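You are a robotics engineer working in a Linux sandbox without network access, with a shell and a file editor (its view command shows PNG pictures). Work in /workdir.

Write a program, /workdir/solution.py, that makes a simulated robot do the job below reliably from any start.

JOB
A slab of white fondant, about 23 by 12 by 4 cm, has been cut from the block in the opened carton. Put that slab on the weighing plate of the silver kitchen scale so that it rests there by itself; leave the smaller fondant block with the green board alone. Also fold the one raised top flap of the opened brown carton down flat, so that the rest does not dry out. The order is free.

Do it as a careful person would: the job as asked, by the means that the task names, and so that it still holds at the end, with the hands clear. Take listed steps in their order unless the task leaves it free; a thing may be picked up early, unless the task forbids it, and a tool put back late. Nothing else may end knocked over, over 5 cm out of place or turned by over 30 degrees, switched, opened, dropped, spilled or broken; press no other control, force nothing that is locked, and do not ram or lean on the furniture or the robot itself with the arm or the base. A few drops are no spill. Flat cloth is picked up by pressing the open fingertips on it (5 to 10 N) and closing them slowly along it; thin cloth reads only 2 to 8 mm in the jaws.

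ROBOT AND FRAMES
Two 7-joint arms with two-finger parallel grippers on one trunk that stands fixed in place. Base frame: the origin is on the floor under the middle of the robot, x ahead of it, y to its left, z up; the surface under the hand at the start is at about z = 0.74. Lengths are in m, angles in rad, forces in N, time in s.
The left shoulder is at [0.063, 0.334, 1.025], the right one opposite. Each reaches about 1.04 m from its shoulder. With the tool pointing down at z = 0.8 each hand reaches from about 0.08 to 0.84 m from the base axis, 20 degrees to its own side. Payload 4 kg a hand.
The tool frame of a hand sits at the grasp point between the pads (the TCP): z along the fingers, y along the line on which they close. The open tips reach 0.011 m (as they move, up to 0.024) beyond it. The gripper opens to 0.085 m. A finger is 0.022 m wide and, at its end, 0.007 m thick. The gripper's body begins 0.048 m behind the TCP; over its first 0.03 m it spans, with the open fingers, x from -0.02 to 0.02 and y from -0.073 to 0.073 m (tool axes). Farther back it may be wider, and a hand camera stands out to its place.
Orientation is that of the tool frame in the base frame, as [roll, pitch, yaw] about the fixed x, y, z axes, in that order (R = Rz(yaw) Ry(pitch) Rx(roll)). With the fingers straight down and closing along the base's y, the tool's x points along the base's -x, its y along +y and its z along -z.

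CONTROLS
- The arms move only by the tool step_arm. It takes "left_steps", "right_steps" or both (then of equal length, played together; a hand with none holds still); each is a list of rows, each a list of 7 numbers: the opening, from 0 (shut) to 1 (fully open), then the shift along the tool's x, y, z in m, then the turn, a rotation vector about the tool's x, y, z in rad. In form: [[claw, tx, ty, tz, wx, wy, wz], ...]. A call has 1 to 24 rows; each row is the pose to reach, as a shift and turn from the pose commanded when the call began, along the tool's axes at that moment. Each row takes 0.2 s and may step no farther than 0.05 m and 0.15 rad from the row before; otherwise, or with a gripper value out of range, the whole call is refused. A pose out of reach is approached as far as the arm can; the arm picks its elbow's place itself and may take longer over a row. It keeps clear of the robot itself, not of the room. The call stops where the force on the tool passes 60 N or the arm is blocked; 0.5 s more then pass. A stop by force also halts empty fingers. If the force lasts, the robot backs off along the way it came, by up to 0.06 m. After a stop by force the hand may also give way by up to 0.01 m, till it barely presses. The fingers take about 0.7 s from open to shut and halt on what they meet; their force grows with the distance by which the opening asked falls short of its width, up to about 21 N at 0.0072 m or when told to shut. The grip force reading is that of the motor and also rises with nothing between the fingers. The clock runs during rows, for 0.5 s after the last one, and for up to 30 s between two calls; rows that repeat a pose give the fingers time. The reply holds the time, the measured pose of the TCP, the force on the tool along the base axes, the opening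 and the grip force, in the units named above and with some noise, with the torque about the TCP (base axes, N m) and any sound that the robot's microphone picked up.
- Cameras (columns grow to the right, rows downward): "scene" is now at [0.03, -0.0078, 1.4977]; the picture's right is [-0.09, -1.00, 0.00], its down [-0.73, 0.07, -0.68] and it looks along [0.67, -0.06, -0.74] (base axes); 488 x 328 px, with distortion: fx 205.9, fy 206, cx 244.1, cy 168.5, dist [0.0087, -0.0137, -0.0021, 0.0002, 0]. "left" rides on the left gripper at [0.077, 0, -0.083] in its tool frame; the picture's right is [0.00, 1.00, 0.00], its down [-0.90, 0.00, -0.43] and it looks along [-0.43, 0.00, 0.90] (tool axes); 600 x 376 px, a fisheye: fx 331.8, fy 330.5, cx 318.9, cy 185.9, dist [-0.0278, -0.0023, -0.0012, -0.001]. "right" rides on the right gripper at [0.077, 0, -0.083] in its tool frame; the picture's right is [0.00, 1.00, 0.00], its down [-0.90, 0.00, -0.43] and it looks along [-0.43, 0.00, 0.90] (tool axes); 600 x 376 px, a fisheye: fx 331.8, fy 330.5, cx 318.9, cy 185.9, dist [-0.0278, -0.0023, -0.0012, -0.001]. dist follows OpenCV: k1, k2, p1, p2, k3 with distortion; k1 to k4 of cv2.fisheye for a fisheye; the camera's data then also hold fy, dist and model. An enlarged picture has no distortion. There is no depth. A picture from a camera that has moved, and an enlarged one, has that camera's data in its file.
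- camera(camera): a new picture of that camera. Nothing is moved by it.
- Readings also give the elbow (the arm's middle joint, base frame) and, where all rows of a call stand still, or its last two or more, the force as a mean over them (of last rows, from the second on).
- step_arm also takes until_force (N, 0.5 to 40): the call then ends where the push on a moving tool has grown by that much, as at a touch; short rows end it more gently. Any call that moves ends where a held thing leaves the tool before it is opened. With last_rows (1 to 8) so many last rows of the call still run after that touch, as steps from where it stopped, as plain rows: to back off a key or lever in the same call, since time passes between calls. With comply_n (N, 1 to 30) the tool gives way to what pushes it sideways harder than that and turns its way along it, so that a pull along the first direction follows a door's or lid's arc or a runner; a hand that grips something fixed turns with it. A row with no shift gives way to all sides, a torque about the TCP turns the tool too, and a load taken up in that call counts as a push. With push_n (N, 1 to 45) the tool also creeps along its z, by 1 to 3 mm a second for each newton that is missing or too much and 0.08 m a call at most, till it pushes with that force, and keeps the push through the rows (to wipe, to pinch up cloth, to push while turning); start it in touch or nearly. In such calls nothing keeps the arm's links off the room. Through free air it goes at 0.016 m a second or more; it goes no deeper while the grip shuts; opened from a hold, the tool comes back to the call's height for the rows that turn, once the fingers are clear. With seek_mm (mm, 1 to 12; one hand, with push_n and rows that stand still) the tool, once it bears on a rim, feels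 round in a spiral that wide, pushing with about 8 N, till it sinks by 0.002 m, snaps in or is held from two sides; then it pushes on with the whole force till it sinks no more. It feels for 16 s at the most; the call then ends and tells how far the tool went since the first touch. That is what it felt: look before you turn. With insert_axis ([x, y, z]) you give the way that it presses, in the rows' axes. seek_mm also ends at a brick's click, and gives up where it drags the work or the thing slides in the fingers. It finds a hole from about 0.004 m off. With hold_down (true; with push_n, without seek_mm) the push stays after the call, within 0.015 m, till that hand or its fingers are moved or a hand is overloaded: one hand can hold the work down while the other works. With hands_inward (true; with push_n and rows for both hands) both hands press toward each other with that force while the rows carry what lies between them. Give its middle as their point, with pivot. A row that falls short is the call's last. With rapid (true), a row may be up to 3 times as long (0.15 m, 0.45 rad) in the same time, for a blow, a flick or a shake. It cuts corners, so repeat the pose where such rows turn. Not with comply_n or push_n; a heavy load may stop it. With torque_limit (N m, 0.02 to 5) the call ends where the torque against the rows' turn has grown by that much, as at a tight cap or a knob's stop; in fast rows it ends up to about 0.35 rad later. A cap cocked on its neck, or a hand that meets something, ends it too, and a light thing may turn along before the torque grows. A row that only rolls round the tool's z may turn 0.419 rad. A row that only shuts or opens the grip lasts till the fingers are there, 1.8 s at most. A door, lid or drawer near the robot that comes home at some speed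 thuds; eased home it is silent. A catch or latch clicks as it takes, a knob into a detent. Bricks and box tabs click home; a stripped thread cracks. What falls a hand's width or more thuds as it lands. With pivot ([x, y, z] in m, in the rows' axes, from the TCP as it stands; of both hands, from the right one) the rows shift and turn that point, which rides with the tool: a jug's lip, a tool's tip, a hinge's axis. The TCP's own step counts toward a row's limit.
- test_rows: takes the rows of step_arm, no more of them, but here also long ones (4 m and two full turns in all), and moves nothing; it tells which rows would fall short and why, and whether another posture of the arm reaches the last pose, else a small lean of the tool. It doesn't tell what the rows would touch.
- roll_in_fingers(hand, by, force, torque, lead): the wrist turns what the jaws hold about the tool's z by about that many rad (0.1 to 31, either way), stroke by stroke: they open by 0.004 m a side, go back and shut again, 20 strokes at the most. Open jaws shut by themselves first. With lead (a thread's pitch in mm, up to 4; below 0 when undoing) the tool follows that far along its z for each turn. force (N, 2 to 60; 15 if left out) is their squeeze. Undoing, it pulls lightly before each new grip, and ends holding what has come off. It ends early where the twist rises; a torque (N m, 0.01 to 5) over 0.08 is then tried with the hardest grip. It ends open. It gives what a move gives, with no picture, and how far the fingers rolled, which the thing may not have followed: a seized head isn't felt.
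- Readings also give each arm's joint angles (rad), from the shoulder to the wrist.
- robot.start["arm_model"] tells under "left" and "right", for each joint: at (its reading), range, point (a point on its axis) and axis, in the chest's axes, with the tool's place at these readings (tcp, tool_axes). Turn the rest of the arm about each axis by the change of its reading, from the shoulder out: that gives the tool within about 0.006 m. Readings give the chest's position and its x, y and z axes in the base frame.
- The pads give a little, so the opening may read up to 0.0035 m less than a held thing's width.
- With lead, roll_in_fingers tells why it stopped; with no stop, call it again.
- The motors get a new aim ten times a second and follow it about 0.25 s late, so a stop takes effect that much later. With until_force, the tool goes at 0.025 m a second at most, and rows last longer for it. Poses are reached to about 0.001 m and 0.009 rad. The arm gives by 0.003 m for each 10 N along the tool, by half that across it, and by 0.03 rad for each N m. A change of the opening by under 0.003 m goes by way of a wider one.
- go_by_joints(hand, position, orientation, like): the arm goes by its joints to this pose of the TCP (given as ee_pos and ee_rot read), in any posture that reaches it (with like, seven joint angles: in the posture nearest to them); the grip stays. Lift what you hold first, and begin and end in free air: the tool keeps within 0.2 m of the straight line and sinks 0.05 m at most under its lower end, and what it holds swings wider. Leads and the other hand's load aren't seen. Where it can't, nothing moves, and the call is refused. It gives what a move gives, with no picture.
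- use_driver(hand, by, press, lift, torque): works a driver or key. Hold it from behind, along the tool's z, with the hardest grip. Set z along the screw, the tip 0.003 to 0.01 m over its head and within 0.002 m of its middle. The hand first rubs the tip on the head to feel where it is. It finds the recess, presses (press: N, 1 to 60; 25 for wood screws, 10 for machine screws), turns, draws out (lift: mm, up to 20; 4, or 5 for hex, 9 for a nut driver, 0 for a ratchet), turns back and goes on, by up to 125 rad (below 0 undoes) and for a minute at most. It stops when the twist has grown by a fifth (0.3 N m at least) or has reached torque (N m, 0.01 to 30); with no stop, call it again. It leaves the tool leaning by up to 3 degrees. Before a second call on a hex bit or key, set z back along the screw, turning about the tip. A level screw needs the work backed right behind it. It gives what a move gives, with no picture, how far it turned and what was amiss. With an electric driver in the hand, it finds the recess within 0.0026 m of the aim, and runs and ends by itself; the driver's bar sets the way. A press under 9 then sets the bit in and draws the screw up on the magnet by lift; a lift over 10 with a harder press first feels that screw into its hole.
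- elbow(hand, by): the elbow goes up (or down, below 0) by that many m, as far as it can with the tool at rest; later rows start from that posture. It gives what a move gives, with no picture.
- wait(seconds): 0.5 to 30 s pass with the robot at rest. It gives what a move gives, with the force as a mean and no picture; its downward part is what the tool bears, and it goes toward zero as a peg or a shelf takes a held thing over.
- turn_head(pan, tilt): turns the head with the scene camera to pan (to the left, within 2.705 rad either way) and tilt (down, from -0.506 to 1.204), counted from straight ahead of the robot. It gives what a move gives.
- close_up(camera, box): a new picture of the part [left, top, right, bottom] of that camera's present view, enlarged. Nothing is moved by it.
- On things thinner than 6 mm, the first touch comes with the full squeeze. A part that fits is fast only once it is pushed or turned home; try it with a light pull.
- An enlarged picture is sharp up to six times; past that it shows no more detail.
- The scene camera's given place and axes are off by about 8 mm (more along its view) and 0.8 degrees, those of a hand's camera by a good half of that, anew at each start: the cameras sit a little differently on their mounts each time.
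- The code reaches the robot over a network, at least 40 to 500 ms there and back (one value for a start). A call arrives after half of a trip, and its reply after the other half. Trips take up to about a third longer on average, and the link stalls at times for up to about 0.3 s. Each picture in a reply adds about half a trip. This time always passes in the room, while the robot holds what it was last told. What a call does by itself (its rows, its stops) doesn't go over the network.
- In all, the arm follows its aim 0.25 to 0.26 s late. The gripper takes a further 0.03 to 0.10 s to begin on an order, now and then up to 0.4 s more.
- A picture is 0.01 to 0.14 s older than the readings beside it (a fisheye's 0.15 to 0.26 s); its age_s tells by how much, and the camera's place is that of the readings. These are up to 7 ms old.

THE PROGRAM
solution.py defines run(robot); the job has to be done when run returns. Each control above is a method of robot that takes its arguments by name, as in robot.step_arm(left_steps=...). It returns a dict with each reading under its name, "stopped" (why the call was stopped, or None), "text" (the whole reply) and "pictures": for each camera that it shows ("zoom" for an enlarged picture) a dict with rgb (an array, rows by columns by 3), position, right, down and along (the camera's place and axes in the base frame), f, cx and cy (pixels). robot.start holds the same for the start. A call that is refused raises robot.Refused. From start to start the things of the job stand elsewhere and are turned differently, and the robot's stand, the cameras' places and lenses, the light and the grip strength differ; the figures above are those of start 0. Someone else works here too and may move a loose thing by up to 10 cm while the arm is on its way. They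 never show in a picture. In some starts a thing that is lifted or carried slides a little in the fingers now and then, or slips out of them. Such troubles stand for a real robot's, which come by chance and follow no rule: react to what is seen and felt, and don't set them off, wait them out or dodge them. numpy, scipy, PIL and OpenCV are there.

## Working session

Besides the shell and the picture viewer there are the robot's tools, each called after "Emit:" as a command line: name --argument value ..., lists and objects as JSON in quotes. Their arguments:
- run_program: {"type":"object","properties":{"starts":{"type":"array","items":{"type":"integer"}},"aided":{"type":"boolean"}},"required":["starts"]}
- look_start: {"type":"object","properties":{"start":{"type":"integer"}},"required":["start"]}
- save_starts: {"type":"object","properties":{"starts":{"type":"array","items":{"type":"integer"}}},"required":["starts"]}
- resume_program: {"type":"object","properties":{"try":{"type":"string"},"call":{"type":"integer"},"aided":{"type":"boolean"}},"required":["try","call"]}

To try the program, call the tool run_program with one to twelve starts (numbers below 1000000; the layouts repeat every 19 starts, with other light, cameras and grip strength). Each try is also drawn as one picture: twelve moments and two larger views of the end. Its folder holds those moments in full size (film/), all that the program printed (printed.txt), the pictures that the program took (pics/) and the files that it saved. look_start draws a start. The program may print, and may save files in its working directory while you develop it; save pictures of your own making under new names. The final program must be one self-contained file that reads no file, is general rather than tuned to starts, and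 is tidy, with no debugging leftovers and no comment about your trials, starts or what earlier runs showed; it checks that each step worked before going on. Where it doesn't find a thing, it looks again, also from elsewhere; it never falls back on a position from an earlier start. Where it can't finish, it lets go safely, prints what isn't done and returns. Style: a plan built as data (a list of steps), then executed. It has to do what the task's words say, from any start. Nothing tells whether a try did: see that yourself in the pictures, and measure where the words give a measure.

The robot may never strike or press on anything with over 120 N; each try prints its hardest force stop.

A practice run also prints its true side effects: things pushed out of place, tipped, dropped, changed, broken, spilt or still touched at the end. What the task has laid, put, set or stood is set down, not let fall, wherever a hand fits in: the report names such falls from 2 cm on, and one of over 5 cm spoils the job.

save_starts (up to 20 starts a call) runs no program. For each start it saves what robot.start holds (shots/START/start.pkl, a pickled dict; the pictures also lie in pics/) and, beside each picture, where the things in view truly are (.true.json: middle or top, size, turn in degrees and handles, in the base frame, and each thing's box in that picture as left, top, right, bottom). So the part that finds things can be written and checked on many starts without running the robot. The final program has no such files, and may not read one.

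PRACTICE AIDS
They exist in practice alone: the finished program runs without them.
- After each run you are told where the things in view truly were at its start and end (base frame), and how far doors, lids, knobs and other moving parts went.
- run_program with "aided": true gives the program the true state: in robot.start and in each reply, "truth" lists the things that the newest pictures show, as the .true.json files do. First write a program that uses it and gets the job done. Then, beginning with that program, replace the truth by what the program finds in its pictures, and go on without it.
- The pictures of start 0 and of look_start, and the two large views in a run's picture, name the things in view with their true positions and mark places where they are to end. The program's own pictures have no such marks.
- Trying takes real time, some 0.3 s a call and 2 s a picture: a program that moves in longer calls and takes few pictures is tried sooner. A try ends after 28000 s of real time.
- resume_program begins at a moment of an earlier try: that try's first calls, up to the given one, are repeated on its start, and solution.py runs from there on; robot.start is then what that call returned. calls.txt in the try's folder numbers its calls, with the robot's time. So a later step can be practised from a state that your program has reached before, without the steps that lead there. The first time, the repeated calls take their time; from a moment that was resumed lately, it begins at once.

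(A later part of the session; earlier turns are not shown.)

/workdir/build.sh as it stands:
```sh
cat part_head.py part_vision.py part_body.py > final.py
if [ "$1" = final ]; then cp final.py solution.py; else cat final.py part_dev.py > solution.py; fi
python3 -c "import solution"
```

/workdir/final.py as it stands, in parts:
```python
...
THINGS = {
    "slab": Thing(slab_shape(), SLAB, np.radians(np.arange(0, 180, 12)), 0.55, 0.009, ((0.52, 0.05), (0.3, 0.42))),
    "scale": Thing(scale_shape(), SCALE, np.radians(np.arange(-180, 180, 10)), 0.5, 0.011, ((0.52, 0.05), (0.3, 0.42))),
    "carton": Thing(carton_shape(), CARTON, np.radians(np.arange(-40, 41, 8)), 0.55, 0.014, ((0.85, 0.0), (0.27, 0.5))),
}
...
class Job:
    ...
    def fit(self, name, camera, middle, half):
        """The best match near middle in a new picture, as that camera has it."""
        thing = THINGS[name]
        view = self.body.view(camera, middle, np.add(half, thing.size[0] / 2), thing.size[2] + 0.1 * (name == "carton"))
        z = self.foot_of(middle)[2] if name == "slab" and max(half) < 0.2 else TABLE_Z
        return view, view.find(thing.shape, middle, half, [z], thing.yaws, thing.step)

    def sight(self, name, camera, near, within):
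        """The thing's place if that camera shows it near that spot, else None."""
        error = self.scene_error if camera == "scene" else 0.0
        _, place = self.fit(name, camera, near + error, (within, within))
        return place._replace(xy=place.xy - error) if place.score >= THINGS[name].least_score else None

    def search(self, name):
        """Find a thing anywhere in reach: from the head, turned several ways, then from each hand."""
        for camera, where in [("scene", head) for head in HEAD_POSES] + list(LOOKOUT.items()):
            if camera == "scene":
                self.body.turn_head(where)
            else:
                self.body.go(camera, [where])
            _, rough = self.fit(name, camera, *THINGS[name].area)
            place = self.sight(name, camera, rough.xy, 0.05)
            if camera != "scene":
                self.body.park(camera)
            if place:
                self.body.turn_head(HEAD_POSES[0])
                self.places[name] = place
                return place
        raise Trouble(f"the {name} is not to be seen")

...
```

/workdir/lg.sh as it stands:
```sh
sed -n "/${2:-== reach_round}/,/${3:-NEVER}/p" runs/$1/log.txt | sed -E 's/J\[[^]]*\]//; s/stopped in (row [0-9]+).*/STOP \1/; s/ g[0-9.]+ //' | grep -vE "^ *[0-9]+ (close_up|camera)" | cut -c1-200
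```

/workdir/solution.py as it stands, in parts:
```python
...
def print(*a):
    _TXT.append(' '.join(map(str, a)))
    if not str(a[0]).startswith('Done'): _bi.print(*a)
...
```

Emit:
run_program --starts '[199,200,202,203,204,205,206,207,208]' --aided true

```text
start 199: the program ran to its end; ended at 170 s after 59 calls; force stops 0; side effects: none; picture: runs/013_start199/film.png
truly, at the start (base frame, m): front end left fondant slab of the opened carton middle [0.586, -0.151, 0.853], turned -1.0 degrees; kitchen scale pan top [0.53, 0.12, 0.758], turned -90.0 degrees; opened carton right flap middle [0.946, -0.279, 1.037], turned to 120.0 degrees (shut 0.0, open 150.0); kitchen scale tare button middle [0.436, 0.065, 0.759], slid to -0.0 (shut 0.0, open 0.002); kitchen scale middle [0.512, 0.12, 0.749], turned -90.0 degrees
truly, at the end (base frame, m): front end left fondant slab of the opened carton middle [0.535, 0.121, 0.871], turned 74.0 degrees; kitchen scale pan top [0.53, 0.12, 0.758], turned -90.0 degrees; opened carton right flap middle [0.941, -0.192, 0.989], turned to -0.0 degrees (shut 0.0, open 150.0); wire bow middle [0.598, 0.45, 0.75], turned -90.0 degrees
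truly, parts that move: opened carton right flap turns from 0 (shut) to 150 (open) degrees: 120 at the start, -0 to 120 on the way, -0 at the end; kitchen scale tare button slides from 0 (shut) to 2 (open) mm: -0 at the start, -0 to -0 on the way, -0 at the end; opened carton front flap turns from 0 (shut) to 150 (open) degrees: -0 at the start, -0 to -0 on the way, -0 at the end; opened carton left flap turns from 0 (shut) to 150 (open) degrees: -0 at the start, -0 to -0 on the way, -0 at the end; opened carton back flap turns from 0 (shut) to 150 (open) degrees: -0 at the start, -0 to -0 on the way, -0 at the end; opened carton torn flap turns from 0 (shut) to 150 (open) degrees: -0 at the start, -0 to -0 on the way, -0 at the end
case carton

start 200: the program ran to its end; ended at 169 s after 63 calls; force stops 0; side effects: none; picture: runs/013_start200/film.png
truly, at the start (base frame, m): front end left fondant slab of the opened carton middle [0.425, -0.016, 0.853], turned 175.0 degrees; kitchen scale pan top [0.377, 0.25, 0.758], turned -90.0 degrees; opened carton right flap middle [0.896, -0.179, 1.037], turned to 120.0 degrees (shut 0.0, open 150.0); kitchen scale tare button middle [0.283, 0.195, 0.759], slid to -0.0 (shut 0.0, open 0.002); kitchen scale middle [0.359, 0.25, 0.749], turned -90.0 degrees
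truly, at the end (base frame, m): front end left fondant slab of the opened carton middle [0.376, 0.244, 0.871], turned 91.0 degrees; kitchen scale pan top [0.377, 0.25, 0.758], turned -90.0 degrees; opened carton right flap middle [0.891, -0.092, 0.989], turned to -0.0 degrees (shut 0.0, open 150.0); wire bow middle [0.548, 0.55, 0.75], turned -90.0 degrees; taped carton front flap middle [0.854, 0.575, 0.985], turned to -0.0 degrees (shut 0.0, open 150.0); yellow-ended wooden block middle [0.719, -0.472, 0.797], turned -135.0 degrees
truly, parts that move: opened carton right flap turns from 0 (shut) to 150 (open) degrees: 120 at the start, -0 to 120 on the way, -0 at the end; kitchen scale tare button slides from 0 (shut) to 2 (open) mm: -0 at the start, -0 to -0 on the way, -0 at the end; taped carton front flap turns from 0 (shut) to 150 (open) degrees: -0 at the start, -0 to -0 on the way, -0 at the end; opened carton front flap turns from 0 (shut) to 150 (open) degrees: -0 at the start, -0 to -0 on the way, -0 at the end; opened carton left flap turns from 0 (shut) to 150 (open) degrees: -0 at the start, -0 to -0 on the way, -0 at the end; opened carton back flap turns from 0 (shut) to 150 (open) degrees: -0 at the start, -0 to -0 on the way, -0 at the end; opened carton torn flap turns from 0 (shut) to 150 (open) degrees: -0 at the start, -0 to -0 on the way, -0 at the end
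case regrip

start 202: the program ran to its end; ended at 208 s after 76 calls; force stops 0; side effects: none; picture: runs/013_start202/film.png
truly, at the start (base frame, m): front end left fondant slab of the opened carton middle [0.579, -0.056, 0.853], turned -90.0 degrees; kitchen scale pan top [0.617, 0.25, 0.758], turned -90.0 degrees; opened carton right flap middle [0.896, -0.179, 1.037], turned to 120.0 degrees (shut 0.0, open 150.0); kitchen scale tare button middle [0.523, 0.195, 0.759], slid to -0.0 (shut 0.0, open 0.002)
truly, at the end (base frame, m): front end left fondant slab of the opened carton middle [0.619, 0.254, 0.871], turned -90.0 degrees; kitchen scale pan top [0.617, 0.25, 0.758], turned -90.0 degrees; opened carton right flap middle [0.891, -0.092, 0.989], turned to -0.0 degrees (shut 0.0, open 150.0); wire bow middle [0.548, 0.55, 0.75], turned -90.0 degrees; taped carton front flap middle [0.854, 0.575, 0.985], turned to -0.0 degrees (shut 0.0, open 150.0); yellow-ended wooden block middle [0.719, -0.472, 0.797], turned -135.0 degrees
truly, parts that move: opened carton right flap turns from 0 (shut) to 150 (open) degrees: 120 at the start, -0 to 120 on the way, -0 at the end; kitchen scale tare button slides from 0 (shut) to 2 (open) mm: -0 at the start, -0 to -0 on the way, -0 at the end; taped carton front flap turns from 0 (shut) to 150 (open) degrees: -0 at the start, -0 to -0 on the way, -0 at the end; opened carton front flap turns from 0 (shut) to 150 (open) degrees: -0 at the start, -0 to -0 on the way, -0 at the end; opened carton left flap turns from 0 (shut) to 150 (open) degrees: -0 at the start, -0 to -0 on the way, -0 at the end; opened carton back flap turns from 0 (shut) to 150 (open) degrees: -0 at the start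, -0 to -0 on the way, -0 at the end; opened carton torn flap turns from 0 (shut) to 150 (open) degrees: -0 at the start, -0 to -0 on the way, -0 at the end; taped carton right flap turns from 0 (shut) to 150 (open) degrees: -0 at the start, -0 to -0 on the way, -0 at the end
case lean40
While seeing to it that the slab stands on the scale's plate: the slab is not between the jaws

start 203: the program ran to its end; ended at 174 s after 72 calls; force stops 0; side effects: none; picture: runs/013_start203/film.png
truly, at the start (base frame, m): front end left fondant slab of the opened carton middle [0.544, -0.094, 0.853], turned 26.0 degrees; kitchen scale pan top [0.61, 0.2, 0.758], turned -90.0 degrees; opened carton right flap middle [0.896, -0.229, 1.037], turned to 120.0 degrees (shut 0.0, open 150.0); opened carton front flap middle [0.788, -0.083, 0.985], turned to -0.0 degrees (shut 0.0, open 150.0); kitchen scale tare button middle [0.516, 0.145, 0.759], slid to -0.0 (shut 0.0, open 0.002)
truly, at the end (base frame, m): front end left fondant slab of the opened carton middle [0.611, 0.186, 0.871], turned -90.0 degrees; kitchen scale pan top [0.61, 0.2, 0.758], turned -90.0 degrees; opened carton right flap middle [0.891, -0.142, 0.989], turned to -0.0 degrees (shut 0.0, open 150.0); wire bow middle [0.548, 0.5, 0.75], turned -90.0 degrees; taped carton front flap middle [0.854, 0.525, 0.985], turned to -0.0 degrees (shut 0.0, open 150.0); yellow-ended wooden block middle [0.719, -0.522, 0.797], turned -135.0 degrees; bottom wax paper sheet middle [0.612, -0.397, 0.74]; middle wax paper sheet middle [0.613, -0.395, 0.741]; top wax paper sheet middle [0.614, -0.393, 0.741]
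truly, parts that move: opened carton right flap turns from 0 (shut) to 150 (open) degrees: 120 at the start, -0 to 120 on the way, -0 at the end; opened carton front flap turns from 0 (shut) to 150 (open) degrees: -0 at the start, -0 to -0 on the way, -0 at the end; kitchen scale tare button slides from 0 (shut) to 2 (open) mm: -0 at the start, -0 to -0 on the way, -0 at the end; taped carton front flap turns from 0 (shut) to 150 (open) degrees: -0 at the start, -0 to -0 on the way, -0 at the end; opened carton left flap turns from 0 (shut) to 150 (open) degrees: -0 at the start, -0 to -0 on the way, -0 at the end; opened carton back flap turns from 0 (shut) to 150 (open) degrees: -0 at the start, -0 to -0 on the way, -0 at the end; opened carton torn flap turns from 0 (shut) to 150 (open) degrees: -0 at the start, -0 to -0 on the way, -0 at the end; taped carton right flap turns from 0 (shut) to 150 (open) degrees: -0 at the start, -0 to -0 on the way, -0 at the end
case lean30

start 204: the program ran to its end; ended at 183 s after 82 calls; force stops 0; side effects: none; picture: runs/013_start204/film.png
truly, at the start (base frame, m): front end left fondant slab of the opened carton middle [0.567, -0.103, 0.853], turned 111.0 degrees; kitchen scale pan top [0.371, 0.2, 0.758], turned -90.0 degrees; opened carton right flap middle [0.896, -0.229, 1.037], turned to 120.0 degrees (shut 0.0, open 150.0); kitchen scale tare button middle [0.277, 0.145, 0.759], slid to -0.0 (shut 0.0, open 0.002); kitchen scale middle [0.353, 0.2, 0.749], turned -90.0 degrees
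truly, at the end (base frame, m): front end left fondant slab of the opened carton middle [0.369, 0.201, 0.871], turned 90.0 degrees; kitchen scale pan top [0.371, 0.2, 0.758], turned -90.0 degrees; opened carton right flap middle [0.891, -0.142, 0.989], turned to -0.0 degrees (shut 0.0, open 150.0); wire bow middle [0.548, 0.5, 0.75], turned -90.0 degrees; taped carton front flap middle [0.854, 0.525, 0.985], turned to -0.0 degrees (shut 0.0, open 150.0); yellow-ended wooden block middle [0.719, -0.522, 0.797], turned -135.0 degrees; bottom wax paper sheet middle [0.612, -0.397, 0.74]; middle wax paper sheet middle [0.613, -0.395, 0.741]; top wax paper sheet middle [0.614, -0.393, 0.741]
truly, parts that move: opened carton right flap turns from 0 (shut) to 150 (open) degrees: 120 at the start, -0 to 120 on the way, -0 at the end; kitchen scale tare button slides from 0 (shut) to 2 (open) mm: -0 at the start, -0 to -0 on the way, -0 at the end; taped carton front flap turns from 0 (shut) to 150 (open) degrees: -0 at the start, -0 to -0 on the way, -0 at the end; opened carton front flap turns from 0 (shut) to 150 (open) degrees: -0 at the start, -0 to -0 on the way, -0 at the end; opened carton left flap turns from 0 (shut) to 150 (open) degrees: -0 at the start, -0 to -0 on the way, -0 at the end; opened carton back flap turns from 0 (shut) to 150 (open) degrees: -0 at the start, -0 to -0 on the way, -0 at the end; opened carton torn flap turns from 0 (shut) to 150 (open) degrees: -0 at the start, -0 to -0 on the way, -0 at the end
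case slab_late_far
While seeing to it that the slab stands on the scale's plate: the slab is not between the jaws

start 205: the program ran to its end; ended at 168 s after 64 calls; force stops 0; side effects: none; picture: runs/013_start205/film.png
truly, at the start (base frame, m): front end left fondant slab of the opened carton middle [0.555, -0.108, 0.853], turned -124.0 degrees; kitchen scale pan top [0.423, 0.2, 0.758], turned -90.0 degrees; opened carton right flap middle [0.896, -0.229, 1.037], turned to 120.0 degrees (shut 0.0, open 150.0); kitchen scale tare button middle [0.329, 0.145, 0.759], slid to -0.0 (shut 0.0, open 0.002); kitchen scale middle [0.405, 0.2, 0.749], turned -90.0 degrees; opened carton front flap middle [0.788, -0.083, 0.985], turned to -0.0 degrees (shut 0.0, open 150.0)
truly, at the end (base frame, m): front end left fondant slab of the opened carton middle [0.423, 0.203, 0.871], turned -91.0 degrees; kitchen scale pan top [0.423, 0.2, 0.758], turned -90.0 degrees; opened carton right flap middle [0.891, -0.142, 0.989], turned to -0.0 degrees (shut 0.0, open 150.0); wire bow middle [0.548, 0.5, 0.75], turned -90.0 degrees; taped carton front flap middle [0.854, 0.525, 0.985], turned to -0.0 degrees (shut 0.0, open 150.0); yellow-ended wooden block middle [0.719, -0.522, 0.797], turned -135.0 degrees; bottom wax paper sheet middle [0.612, -0.397, 0.74]; middle wax paper sheet middle [0.613, -0.395, 0.741]; top wax paper sheet middle [0.614, -0.393, 0.741]
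truly, parts that move: opened carton right flap turns from 0 (shut) to 150 (open) degrees: 120 at the start, -0 to 120 on the way, -0 at the end; kitchen scale tare button slides from 0 (shut) to 2 (open) mm: -0 at the start, -0 to -0 on the way, -0 at the end; opened carton front flap turns from 0 (shut) to 150 (open) degrees: -0 at the start, -0 to -0 on the way, -0 at the end; taped carton front flap turns from 0 (shut) to 150 (open) degrees: -0 at the start, -0 to -0 on the way, -0 at the end; opened carton left flap turns from 0 (shut) to 150 (open) degrees: -0 at the start, -0 to -0 on the way, -0 at the end; opened carton back flap turns from 0 (shut) to 150 (open) degrees: -0 at the start, -0 to -0 on the way, -0 at the end; opened carton torn flap turns from 0 (shut) to 150 (open) degrees: -0 at the start, -0 to -0 on the way, -0 at the end
case drop_plate

start 206: the program ran to its end; ended at 193 s after 97 calls; force stops 0; side effects: none; picture: runs/013_start206/film.png
truly, at the start (base frame, m): front end left fondant slab of the opened carton middle [0.469, -0.022, 0.853], turned 3.0 degrees; kitchen scale pan top [0.65, 0.25, 0.758], turned -90.0 degrees; opened carton right flap middle [0.896, -0.179, 1.037], turned to 120.0 degrees (shut 0.0, open 150.0); kitchen scale tare button middle [0.556, 0.195, 0.759], slid to -0.0 (shut 0.0, open 0.002)
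truly, at the end (base frame, m): front end left fondant slab of the opened carton middle [0.637, 0.241, 0.871], turned 91.0 degrees; opened carton right flap middle [0.891, -0.092, 0.989], turned to -0.0 degrees (shut 0.0, open 150.0); wire bow middle [0.548, 0.55, 0.75], turned -90.0 degrees; taped carton front flap middle [0.854, 0.575, 0.985], turned to -0.0 degrees (shut 0.0, open 150.0); yellow-ended wooden block middle [0.719, -0.472, 0.797], turned -135.0 degrees
truly, parts that move: opened carton right flap turns from 0 (shut) to 150 (open) degrees: 120 at the start, -0 to 120 on the way, -0 at the end; kitchen scale tare button slides from 0 (shut) to 2 (open) mm: -0 at the start, -0 to -0 on the way, -0 at the end; taped carton front flap turns from 0 (shut) to 150 (open) degrees: -0 at the start, -0 to -0 on the way, -0 at the end; opened carton front flap turns from 0 (shut) to 150 (open) degrees: -0 at the start, -0 to -0 on the way, -0 at the end; opened carton left flap turns from 0 (shut) to 150 (open) degrees: -0 at the start, -0 to -0 on the way, -0 at the end; opened carton back flap turns from 0 (shut) to 150 (open) degrees: -0 at the start, -0 to -0 on the way, -0 at the end; opened carton torn flap turns from 0 (shut) to 150 (open) degrees: -0 at the start, -0 to -0 on the way, -0 at the end; taped carton right flap turns from 0 (shut) to 150 (open) degrees: -0 at the start, -0 to -0 on the way, -0 at the end
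case slip_edge

start 207: the program ran to its end; ended at 210 s after 94 calls; force stops 0; side effects: none; picture: runs/013_start207/film.png
truly, at the start (base frame, m): front end left fondant slab of the opened carton middle [0.399, -0.046, 0.853], turned -141.0 degrees; kitchen scale pan top [0.464, 0.2, 0.758], turned -90.0 degrees; opened carton right flap middle [0.946, -0.229, 1.037], turned to 120.0 degrees (shut 0.0, open 150.0); kitchen scale tare button middle [0.37, 0.145, 0.759], slid to -0.0 (shut 0.0, open 0.002); kitchen scale middle [0.446, 0.2, 0.749], turned -90.0 degrees
truly, at the end (base frame, m): front end left fondant slab of the opened carton middle [0.457, 0.2, 0.871], turned -89.0 degrees; opened carton right flap middle [0.941, -0.142, 0.989], turned to -0.0 degrees (shut 0.0, open 150.0); wire bow middle [0.598, 0.5, 0.75], turned -90.0 degrees
truly, parts that move: opened carton right flap turns from 0 (shut) to 150 (open) degrees: 120 at the start, -0 to 120 on the way, -0 at the end; kitchen scale tare button slides from 0 (shut) to 2 (open) mm: -0 at the start, -0 to -0 on the way, -0 at the end; opened carton front flap turns from 0 (shut) to 150 (open) degrees: -0 at the start, -0 to -0 on the way, -0 at the end; opened carton left flap turns from 0 (shut) to 150 (open) degrees: -0 at the start, -0 to -0 on the way, -0 at the end; opened carton back flap turns from 0 (shut) to 150 (open) degrees: -0 at the start, -0 to -0 on the way, -0 at the end; opened carton torn flap turns from 0 (shut) to 150 (open) degrees: -0 at the start, -0 to -0 on the way, -0 at the end
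case scale_last

start 208: the program ran to its end; ended at 155 s after 61 calls; force stops 0; side effects: none; picture: runs/013_start208/film.png
truly, at the start (base frame, m): front end left fondant slab of the opened carton middle [0.415, -0.069, 0.853], turned 51.0 degrees; kitchen scale pan top [0.547, 0.2, 0.758], turned -90.0 degrees; opened carton right flap middle [0.896, -0.229, 1.037], turned to 120.0 degrees (shut 0.0, open 150.0); kitchen scale tare button middle [0.453, 0.145, 0.759], slid to -0.0 (shut 0.0, open 0.002)
truly, at the end (base frame, m): front end left fondant slab of the opened carton middle [0.552, 0.2, 0.871], turned 88.0 degrees; kitchen scale pan top [0.547, 0.2, 0.758], turned -90.0 degrees; opened carton right flap middle [0.891, -0.142, 0.989], turned to -0.0 degrees (shut 0.0, open 150.0); wire bow middle [0.548, 0.5, 0.75], turned -90.0 degrees; taped carton front flap middle [0.854, 0.525, 0.985], turned to -0.0 degrees (shut 0.0, open 150.0); yellow-ended wooden block middle [0.719, -0.522, 0.797], turned -135.0 degrees; bottom wax paper sheet middle [0.612, -0.397, 0.74]; middle wax paper sheet middle [0.613, -0.395, 0.741]; top wax paper sheet middle [0.614, -0.393, 0.741]
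truly, parts that move: opened carton right flap turns from 0 (shut) to 150 (open) degrees: 120 at the start, -0 to 120 on the way, -0 at the end; kitchen scale tare button slides from 0 (shut) to 2 (open) mm: -0 at the start, -0 to -0 on the way, -0 at the end; taped carton front flap turns from 0 (shut) to 150 (open) degrees: -0 at the start, -0 to -0 on the way, -0 at the end; opened carton front flap turns from 0 (shut) to 150 (open) degrees: -0 at the start, -0 to -0 on the way, -0 at the end; opened carton left flap turns from 0 (shut) to 150 (open) degrees: -0 at the start, -0 to -0 on the way, -0 at the end; opened carton back flap turns from 0 (shut) to 150 (open) degrees: -0 at the start, -0 to -0 on the way, -0 at the end; opened carton torn flap turns from 0 (shut) to 150 (open) degrees: -0 at the start, -0 to -0 on the way, -0 at the end
case scale_early2
```

```bash
cd /workdir && python3 summ.py 013; echo; sh lg.sh 013_start202 "== look_at_slab" "== lift_slab"; echo; sh lg.sh 013_start203 "== reach_round" | head -70
```

```text
013_start199 ['right 10 [-1. 74.]']   hang 90..91 tilt 1 seen 0 err -1..0  ['thud']
013_start200 ['left 0 [ -5. -90.]']   hang 88..93 tilt 1 seen 26 err -1..20  
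013_start202 ['left 40 [-90. -90.]']   hang 106..106 tilt 1 seen 1 err -1..1 ["While seeing to it that the slab stands on the scale's plate: the slab is not between the jaws"] ['thud']
013_start203 ['left 30 [ 26. -90.]']   hang 103..104 tilt 4 seen 6 err -1..3  ['thud']
013_start204 ['right 0 [111.  90.]']   hang 88..92 tilt 1 seen 4 err -2..-0 ["While seeing to it that the slab stands on the scale's plate: the slab is not between the jaws"] 
013_start205 ['right 10 [57. 89.]']   hang 91..114 tilt 1 seen 28 err 1..5  ['thud']
013_start206 ['left 0 [ 2. 90.]', 'left 0 [-90. -89.]']  [('42', 'kitchen scale', [0.0, -0.002, 0.007]), ('45', 'kitchen scale', [0.0, 0.002, -0.007])] hang 94..127 tilt 10 seen 33 err -28..-0  
013_start207 ['left 0 [39. 91.]', 'left 0 [-90. -89.]']   hang 87..94 tilt 1 seen 5 err -2..3  
013_start208 ['left 0 [-129.  -91.]']   hang 87..87 tilt 0 seen 1 err -0..1  

== look_at_slab
 28 step l t98.3 [0.5697, -0.0133, 1.0131] F[-0.1, 1.2, 0.0] M[-0.04, 0.0, -0.02] o0.0854 [([0.579, -0.056, 0.853], -90.0, 0)]  
    fit slab left [ 0.5816 -0.0597] z0.734 yaw90.2 s=0.99 half0.12
== reach_round_slab
 30 step l t103.4 [0.5812, -0.0615, 0.9575] F[0.5, -0.8, 0.5] M[0.02, 0.02, -0.01] o0.0854 [([0.579, -0.056, 0.853], -90.0, 0)]  
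    fit slab left [ 0.5876 -0.1251] z0.736 yaw94.9 s=0.58 half0.12
While seeing to it that the slab stands on the scale's plate: the slab is not between the jaws
== put_away_slab
== withdraw
 32 step l t106.4 [0.5809, -0.0278, 0.9966] F[0.8, -0.3, -0.5] M[0.02, 0.03, -0.03] o0.0854 [([0.579, -0.056, 0.853], -90.0, 0)]  
 33 step l t108.7 [0.4497, 0.0607, 1.1405] F[-0.3, -0.1, -0.4] M[0.03, 0.01, -0.03] o0.0854 [([0.579, -0.056, 0.853], -90.0, 0)]  
 34 go_b l t116.9 [0.4797, 0.5197, 1.1499] F[0.6, 0.6, -0.9] M[-0.01, 0.0, -0.01] o0.0854 [([0.579, -0.056, 0.853], -90.0, 0)]  
    fit scale scene [0.5905 0.2488] z0.739 yaw0.5 s=0.81 half0.3
    fit scale scene [0.5968 0.2514] z0.725 yaw0.1 s=0.75 half0.05
    fit slab scene [ 0.5694 -0.0556] z0.744 yaw89.9 s=1.18 half0.3
    fit slab scene [ 0.5674 -0.0562] z0.743 yaw89.8 s=1.27 half0.05
== look_at_scale
 39 step l t130.9 [0.5963, 0.3405, 1.0753] F[0.0, 0.6, 0.6] M[0.01, 0.03, 0.01] o0.0854 [([0.579, -0.056, 0.853], -90.0, 0)]  
 40 step l t133.1 [0.6263, 0.2977, 1.0308] F[0.1, -0.1, 0.1] M[-0.02, -0.01, 0.01] o0.0854 [([0.579, -0.056, 0.853], -90.0, 0)]  
    fit scale left [0.6019 0.2478] z0.739 yaw0.3 s=0.89 half0.12
== look_at_slab
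 42 step l t137.2 [0.5792, -0.0109, 1.013] F[-0.1, -0.6, -0.5] M[-0.02, 0.01, -0.01] o0.0854 [([0.579, -0.056, 0.853], -90.0, 0)]  
    fit slab left [ 0.5822 -0.0596] z0.734 yaw90.2 s=1.01 half0.12
== reach_round_slab
 44 step l t142.4 [0.5818, -0.0607, 0.9584] F[1.7, 0.5, -0.2] M[0.04, 0.0, -0.01] o0.0854 [([0.579, -0.056, 0.853], -90.0, 0)]  
    fit slab left [ 0.5814 -0.0598] z0.733 yaw90.2 s=0.69 half0.12
== grasp_slab left lean 40 [-90. -90.] on_scale True
 46 step l t145.1 [0.581, -0.0604, 0.9589] F[-2.1, -0.3, -0.2] M[0.05, 0.09, 0.05] o0.0434 [([0.58, -0.056, 0.853], -90.0, 1)]  
    seat 6.2 ref 0.0 slide 6.2 true -0.3
== lift_slab

== reach_round_slab
 30 step l t102.5 [0.5433, -0.093, 0.9516] F[0.4, -0.5, 0.0] M[-0.03, 0.0, 0.02] o0.0854 [([0.544, -0.094, 0.853], 26.0, 0)]  
    fit slab left [ 0.5533 -0.0868] z0.732 yaw25.9 s=0.64 half0.12
== grasp_slab left lean 30 [ 26. -90.] on_scale True
 32 step l t105.4 [0.5436, -0.0937, 0.9524] F[0.3, -0.9, 0.6] M[-0.02, -0.02, 0.01] o0.0438 [([0.544, -0.094, 0.853], 26.0, 0)]  
    seat 3.4 ref 0.0 slide 3.4 true -1.0
== lift_slab
 34 step l t108.8 [0.5446, -0.0937, 0.989] F[0.1, 0.2, -16.7] M[-0.04, 0.02, 0.02] o0.0438 [([0.547, -0.092, 0.885], 25.0, 2)]  
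 35 wait l t110.1 [0.5446, -0.0936, 0.9891] F[-0.5, 0.3, -15.8] M[-0.02, 0.06, 0.03] o0.0438 [([0.547, -0.092, 0.886], 25.0, 2)]  
    seat 5.5 ref 3.4 slide 2.1 true 2.7
== carry_slab
    fit scale scene [0.4759 0.1965] z0.739 yaw-117.7 s=0.22 half0.12
    fit scale right [0.601  0.1609] z0.743 yaw93.3 s=0.27 half0.12
    fit scale left [0.5914 0.2001] z0.738 yaw-0.5 s=0.91 half0.12
 40 step l t118.0 [0.5654, 0.0035, 0.9913] F[0.2, 0.5, -14.7] M[0.03, 0.09, -0.02] o0.0438 [([0.569, 0.002, 0.887], -13.0, 3)]  
 41 wait l t119.3 [0.5657, 0.0037, 0.9909] F[-0.8, -0.1, -17.0] M[0.01, 0.05, 0.01] o0.0438 [([0.57, 0.002, 0.887], -13.0, 3)]  
    seat 5.5 ref 3.4 slide 2.1 true 3.5
    fit scale scene [0.5865 0.1985] z0.728 yaw0.0 s=0.79 half0.12
 44 step l t125.3 [0.5883, 0.1029, 0.9926] F[0.6, -0.4, -14.9] M[0.09, 0.01, -0.02] o0.0438 [([0.591, 0.098, 0.889], -51.0, 4)]  
 45 wait l t126.5 [0.5883, 0.1023, 0.9925] F[0.1, 0.2, -16.8] M[0.05, 0.03, 0.01] o0.0438 [([0.591, 0.098, 0.889], -52.0, 4)]  
    seat 9.0 ref 3.4 slide 5.6 true 2.9
    fit scale scene [0.5865 0.1985] z0.728 yaw-0.0 s=0.68 half0.12
 48 step l t132.8 [0.6124, 0.2003, 0.9962] F[0.6, -0.1, -15.8] M[0.09, -0.01, 0.0] o0.0438 [([0.612, 0.194, 0.892], -90.0, 4)]  
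 49 wait l t134.1 [0.6118, 0.1995, 0.9959] F[-0.5, -1.2, -16.2] M[0.12, 0.0, 0.02] o0.0438 [([0.611, 0.194, 0.892], -89.0, 4)]  
    seat 8.3 ref 3.4 slide 4.9 true 3.4
    fit scale scene [0.5791 0.1938] z0.739 yaw-1.1 s=0.62 half0.12
== lower_slab
 52 wait l t136.6 [0.6118, 0.1995, 0.9959] F[0.1, -0.4, -16.4] M[0.08, 0.01, 0.03] o0.0438 [([0.611, 0.194, 0.892], -89.0, 4)]  
 53 step l t139.1 [0.6119, 0.1984, 0.9783] F[-0.4, -1.5, -11.4] M[0.07, -0.05, 0.0] o0.0438 [([0.612, 0.193, 0.874], -89.0, 4)] STOP row 9
 54 step l t140.5 [0.6114, 0.1986, 0.9783] F[-0.7, -2.1, -2.6] M[0.15, 0.01, 0.03] o0.0438 [([0.611, 0.193, 0.874], -89.0, 4)]  
 55 wait l t141.7 [0.6114, 0.1986, 0.9783] F[-2.0, -2.9, -3.4] M[0.14, -0.01, 0.01] o0.0438 [([0.611, 0.193, 0.874], -89.0, 4)]  
 56 step l t142.6 [0.6115, 0.1982, 0.9782] F[-0.6, -2.1, -1.0] M[0.18, 0.04, 0.02] o0.0438 [([0.611, 0.193, 0.874], -89.0, 4)]  
 57 wait l t143.8 [0.6115, 0.1982, 0.9781] F[-0.7, -2.5, -1.7] M[0.23, 0.03, -0.01] o0.0438 [([0.611, 0.193, 0.874], -89.0, 4)]  
== let_go
 58 step l t147.2 [0.6114, 0.2, 0.9756] F[-0.4, 0.3, -0.6] M[0.0, -0.02, 0.02] o0.085 [([0.611, 0.186, 0.871], -90.0, 0)]  
 59 step l t149.2 [0.6118, 0.2332, 1.0302] F[0.4, 0.7, 0.0] M[0.02, -0.01, 0.02] o0.085 [([0.611, 0.186, 0.871], -90.0, 0)]  
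== clear_hands
 60 step l t151.1 [0.4728, 0.2612, 1.1387] F[-0.5, 0.0, -0.3] M[-0.02, 0.0, 0.0] o0.085 [([0.611, 0.186, 0.871], -90.0, 0)]  
 61 go_b l t159.8 [0.4802, 0.5199, 1.1497] F[0.6, 0.7, -0.6] M[0.03, -0.01, -0.02] o0.085 [([0.611, 0.186, 0.871], -90.0, 0)]  
    fit scale scene [0.5535 0.5114] z0.741 yaw-5.8 s=0.54 half0.3
    fit scale scene [0.5633 0.5238] z0.735 yaw-1.3 s=0.32 half0.05
 64 turn_head {'pan': 0.3, 'tilt': 1.0} [([0.611, 0.186, 0.871], -90.0, 0)]
    fit scale scene [0.5789 0.1945] z0.737 yaw-0.5 s=0.60 half0.3
    fit scale scene [0.5743 0.1897] z0.743 yaw-0.8 s=0.57 half0.05
 68 turn_head {'pan': 0.0, 'tilt': 0.85} [([0.611, 0.186, 0.871], -90.0, 0)]
    fit slab scene [0.6154 0.1852] z0.739 yaw87.5 s=1.09 half0.3
    fit slab scene [0.6062 0.1833] z0.745 yaw89.8 s=0.93 half0.05
Done: the slab stands on the scale's plate
    fit carton scene [ 0.8782 -0.0779] z0.736 yaw2.4 s=0.94 half0.12
Done: the carton's flap still lies flat
Done: the hands are clear
```

```bash
cd /workdir && sh lg.sh 013_start206 "!! drop" | head -80
```

```text
!! drop
 40 step l t106.9 [0.5941, 0.1626, 0.9888] F[1.6, -1.3, 3.2] M[0.0, -0.12, 0.0] o0.0436 [([0.588, 0.15, 0.869], 63.0, 6)]  
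 41 wait l t108.0 [0.5941, 0.1626, 0.9888] F[1.5, -0.7, 2.9] M[0.01, -0.08, 0.0] o0.0436 [([0.588, 0.15, 0.869], 63.0, 6)]  
    seat 32.8 ref 4.1 slide 28.7 true 32.8
 43 step l t109.6 [0.5942, 0.1632, 0.9957] F[-0.4, 0.4, -14.8] M[0.21, -0.03, 0.0] o0.0436 [([0.589, 0.154, 0.875], 62.0, 8)]  
 44 wait l t110.7 [0.5939, 0.1635, 0.9952] F[0.7, 0.1, -15.5] M[0.15, -0.09, -0.02] o0.0436 [([0.589, 0.156, 0.874], 62.0, 9)]  
    seat 32.1 ref 4.1 slide 28.0 true 34.1
 46 step l t112.0 [0.5932, 0.1639, 1.0093] F[0.0, -0.2, -12.6] M[0.06, 0.1, 0.01] o0.0436 [([0.589, 0.157, 0.885], 62.0, 9)]  
 47 wait l t113.1 [0.5937, 0.1639, 1.0092] F[0.3, 0.1, -16.3] M[0.11, -0.07, 0.05] o0.0436 [([0.59, 0.157, 0.883], 62.0, 9)]  
    seat 37.0 ref 4.1 slide 32.9 true 39.2
== carry_slab
    fit scale scene [0.6203 0.2616] z0.738 yaw1.9 s=0.64 half0.12
 50 step l t119.0 [0.6487, 0.2474, 1.0085] F[-0.7, -0.2, -15.7] M[0.1, 0.04, 0.01] o0.0436 [([0.649, 0.241, 0.882], 90.0, 10)]  
 51 wait l t120.1 [0.6485, 0.2477, 1.0078] F[0.8, -0.3, -16.6] M[0.09, 0.01, 0.0] o0.0436 [([0.649, 0.242, 0.882], 90.0, 10)]  
    seat 14.6 ref 4.1 slide 10.5 true 38.8
    fit scale scene [0.6176 0.2582] z0.743 yaw0.5 s=0.66 half0.12
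== lower_slab
 54 wait l t122.3 [0.6485, 0.2477, 1.0077] F[-0.3, 0.2, -15.8] M[0.08, 0.02, 0.02] o0.0436 [([0.649, 0.242, 0.881], 90.0, 10)]  
 55 step l t123.7 [0.6485, 0.2486, 1.0054] F[-0.2, -0.1, -12.1] M[0.04, 0.03, 0.02] o0.0436 [([0.649, 0.242, 0.879], 90.0, 10)] STOP row 4
 56 step l t124.9 [0.6486, 0.2487, 1.0054] F[0.7, 1.9, -2.4] M[-0.02, 0.07, 0.0] o0.0436 [([0.649, 0.242, 0.879], 90.0, 10)]  
 57 wait l t126.0 [0.6484, 0.2485, 1.0054] F[2.5, 2.1, -1.0] M[-0.02, 0.02, 0.0] o0.0436 [([0.649, 0.242, 0.879], 90.0, 10)]  
== let_go
 58 step l t129.2 [0.6486, 0.2484, 1.0038] F[0.1, 0.2, -0.1] M[0.0, 0.01, 0.04] o0.0852 [([0.649, 0.279, 0.871], 90.0, 0)]  
 59 step l t130.9 [0.6471, 0.2486, 1.0689] F[0.5, 0.8, -1.3] M[0.03, -0.02, 0.01] o0.0852 [([0.649, 0.279, 0.871], 90.0, 0)]  
== clear_hands
 60 step l t132.9 [0.502, 0.2691, 1.1413] F[-0.9, 0.2, 0.2] M[0.02, 0.01, 0.01] o0.0852 [([0.649, 0.279, 0.871], 90.0, 0)]  
 61 go_b l t135.3 [0.4801, 0.5204, 1.1503] F[0.4, -0.1, 0.3] M[-0.03, -0.01, -0.02] o0.0852 [([0.649, 0.279, 0.871], 90.0, 0)]  
    fit scale scene [0.6214 0.2611] z0.737 yaw0.9 s=0.64 half0.3
    fit scale scene [0.6122 0.2569] z0.749 yaw1.1 s=0.62 half0.05
    fit slab scene [0.6498 0.296 ] z0.743 yaw91.7 s=1.03 half0.3
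    fit slab scene [0.6422 0.292 ] z0.750 yaw90.2 s=0.90 half0.05
== look_at_scale
== look_at_slab
 66 step l t146.2 [0.6141, 0.3273, 1.0728] F[-0.6, -0.5, -0.3] M[-0.03, -0.03, 0.01] o0.0852 [([0.649, 0.279, 0.871], 90.0, 0)]  
 67 step l t148.0 [0.6476, 0.2777, 1.0271] F[-0.1, 0.2, -0.1] M[0.0, 0.0, 0.02] o0.0852 [([0.649, 0.279, 0.871], 90.0, 0)]  
    fit slab left [0.649  0.2801] z0.755 yaw90.2 s=0.91 half0.12
== reach_round_slab
 69 step l t152.4 [0.6486, 0.2815, 0.959] F[0.4, 1.4, 0.8] M[0.01, 0.01, -0.02] o0.0852 [([0.649, 0.279, 0.871], 90.0, 0)]  
    fit slab left [0.6483 0.2805] z0.754 yaw90.2 s=0.59 half0.12
== grasp_slab left lean 0 [-90. -89.] on_scale True
 71 step l t154.8 [0.649, 0.2815, 0.9594] F[0.2, 0.1, 0.1] M[0.0, -0.06, -0.03] o0.0433 [([0.649, 0.279, 0.871], 90.0, 0)]  
    seat 4.8 ref 4.1 slide 0.7 true 1.4
== lift_slab
 73 step l t156.3 [0.6486, 0.2822, 0.9716] F[-0.8, 1.2, -15.8] M[0.06, 0.11, -0.01] o0.0433 [([0.648, 0.279, 0.883], 90.0, 1)]  
 74 wait l t157.4 [0.6486, 0.2821, 0.9731] F[0.8, 0.5, -15.8] M[0.03, -0.01, -0.02] o0.0433 [([0.648, 0.279, 0.884], 90.0, 0)]  
    seat 5.5 ref 4.8 slide 0.7 true 2.1
== carry_slab
    fit scale scene [0.618  0.2586] z0.743 yaw0.5 s=0.73 half0.12
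 77 step l t161.3 [0.6365, 0.2431, 0.9784] F[-0.7, -0.6, -15.0] M[0.04, 0.01, 0.02] o0.0433 [([0.637, 0.241, 0.89], 91.0, 0)]  
 78 wait l t162.4 [0.6364, 0.2433, 0.9785] F[0.6, 0.4, -15.9] M[0.01, -0.01, 0.0] o0.0433 [([0.636, 0.241, 0.89], 91.0, 0)]  
    seat 5.5 ref 4.8 slide 0.7 true 1.6
    fit scale scene [0.6228 0.2599] z0.736 yaw0.4 s=0.67 half0.12
== lower_slab
 81 wait l t164.6 [0.6364, 0.2433, 0.9785] F[-0.4, 0.5, -15.2] M[0.08, 0.01, 0.0] o0.0433 [([0.636, 0.241, 0.89], 91.0, 0)]  
 82 step l t167.1 [0.6369, 0.2443, 0.9597] F[0.2, 0.5, -13.0] M[-0.03, 0.0, 0.02] o0.0433 [([0.637, 0.241, 0.871], 91.0, 0)] STOP row 10
 83 step l t168.3 [0.6371, 0.2442, 0.9596] F[0.9, 2.5, -3.8] M[-0.01, 0.11, -0.01] o0.0433 [([0.637, 0.241, 0.871], 91.0, 0)]  
 84 wait l t169.4 [0.6371, 0.2441, 0.9596] F[-0.1, 2.5, -3.6] M[-0.01, 0.12, -0.04] o0.0433 [([0.637, 0.241, 0.871], 91.0, 0)]  
 85 step l t170.2 [0.6371, 0.2441, 0.9596] F[-0.3, 2.9, -4.4] M[0.01, 0.14, -0.01] o0.0433 [([0.637, 0.241, 0.871], 91.0, 0)]  
 86 wait l t171.3 [0.6371, 0.244, 0.9596] F[-0.3, 2.1, -3.8] M[-0.04, 0.09, -0.05] o0.0433 [([0.637, 0.241, 0.871], 91.0, 0)]  
 87 step l t172.1 [0.6367, 0.244, 0.9597] F[1.0, 2.1, 0.6] M[0.02, 0.09, 0.01] o0.0433 [([0.637, 0.241, 0.871], 91.0, 0)]  
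 88 wait l t173.1 [0.6365, 0.244, 0.9597] F[1.4, 0.7, 1.5] M[0.01, 0.02, 0.01] o0.0433 [([0.637, 0.241, 0.871], 91.0, 0)]  
== let_go
 89 step l t176.3 [0.6361, 0.2433, 0.9578] F[-1.5, 0.3, 0.4] M[-0.01, 0.01, 0.0] o0.0852 [([0.637, 0.241, 0.871], 91.0, 0)]  
 90 step l t178.1 [0.6352, 0.2428, 1.0222] F[0.2, -0.1, -0.3] M[-0.03, -0.05, -0.03] o0.0852 [([0.637, 0.241, 0.871], 91.0, 0)]  
== clear_hands
 91 step l t180.1 [0.4923, 0.2653, 1.1392] F[0.0, 0.1, -0.3] M[-0.01, 0.02, 0.03] o0.0852 [([0.637, 0.241, 0.871], 91.0, 0)]  
 92 go_b l t187.6 [0.4804, 0.5203, 1.1501] F[-0.6, -0.2, 0.0] M[-0.01, -0.01, 0.0] o0.0852 [([0.637, 0.241, 0.871], 91.0, 0)]  
    fit scale scene [0.6208 0.2605] z0.738 yaw0.5 s=0.58 half0.3
    fit scale scene [0.6232 0.259 ] z0.734 yaw-0.1 s=0.59 half0.05
    fit slab scene [0.6363 0.2561] z0.743 yaw91.7 s=0.94 half0.3
    fit slab scene [0.631  0.2537] z0.747 yaw92.9 s=0.88 half0.05
Done: the slab stands on the scale's plate
    fit carton scene [ 0.8786 -0.0173] z0.738 yaw3.0 s=0.96 half0.12
Done: the carton's flap still lies flat
Done: the hands are clear
```

```bash
cd /workdir && python3 - <<'E'
s=open('part_body.py').read()
old='''            _, rough = self.fit(name, camera, *THINGS[name].area)
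            place = self.sight(name, camera, rough.xy, 0.05)
            if camera != "scene":
'''
new='''            _, rough = self.fit(name, camera, *THINGS[name].area)
            seen = [self.sight(name, camera, guess.xy, 0.05) for guess in (rough, self.places.get(name)) if guess]
            place = max(filter(None, seen), key=lambda match: match.score, default=None)
            if camera != "scene":
'''
assert old in s
s=s.replace(old,new)
old='np.radians(np.arange(0, 180, 12)), 0.55, 0.009'
assert old in s
s=s.replace(old,'np.radians(np.arange(0, 180, 12)), 0.6, 0.009')
open('part_body.py','w').write(s)
E
sh build.sh final && cmp final.py solution.py && awk 'length>120{print FILENAME": "FNR": "length}' solution.py; python3 -m pyflakes solution.py 2>&1 | head; grep -nE "open\(|pickle|truth|debug" solution.py; wc solution.py
cat > chk.py <<'E'
import sys,glob,re
for d in sorted(glob.glob(f'runs/{sys.argv[1]}_*')):
    print(d[5:], [l.strip() for l in open(d+'/printed.txt') if not l.startswith('Done')] or '', re.findall('heard: (.*)', open(d+'/calls.txt').read()) or '')
E
ls runs/013_start206; head -20 runs/013_start206/calls.txt | cut -c1-200
```

```text
solution.py: 499: 121
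python3.13: No module named pyflakes
  860  4737 39669 solution.py
calls.txt
film
film.png
log.pkl
log.txt
pics
printed.txt
solution.py
1 12.1 s go_by_joints
2 23.3 s go_by_joints
3 24.5 s turn_head
4 24.6 s camera
5 24.7 s close_up
6 26.0 s close_up
7 26.7 s close_up
8 31.8 s step_arm
9 31.9 s camera
10 33.9 s step_arm
11 36.3 s step_arm
12 44.2 s step_arm
13 52.8 s step_arm
14 54.6 s step_arm
15 60.0 s step_arm
16 61.8 s step_arm
17 65.3 s step_arm
18 66.7 s step_arm
19 71.8 s go_by_joints
20 71.9 s close_up
```

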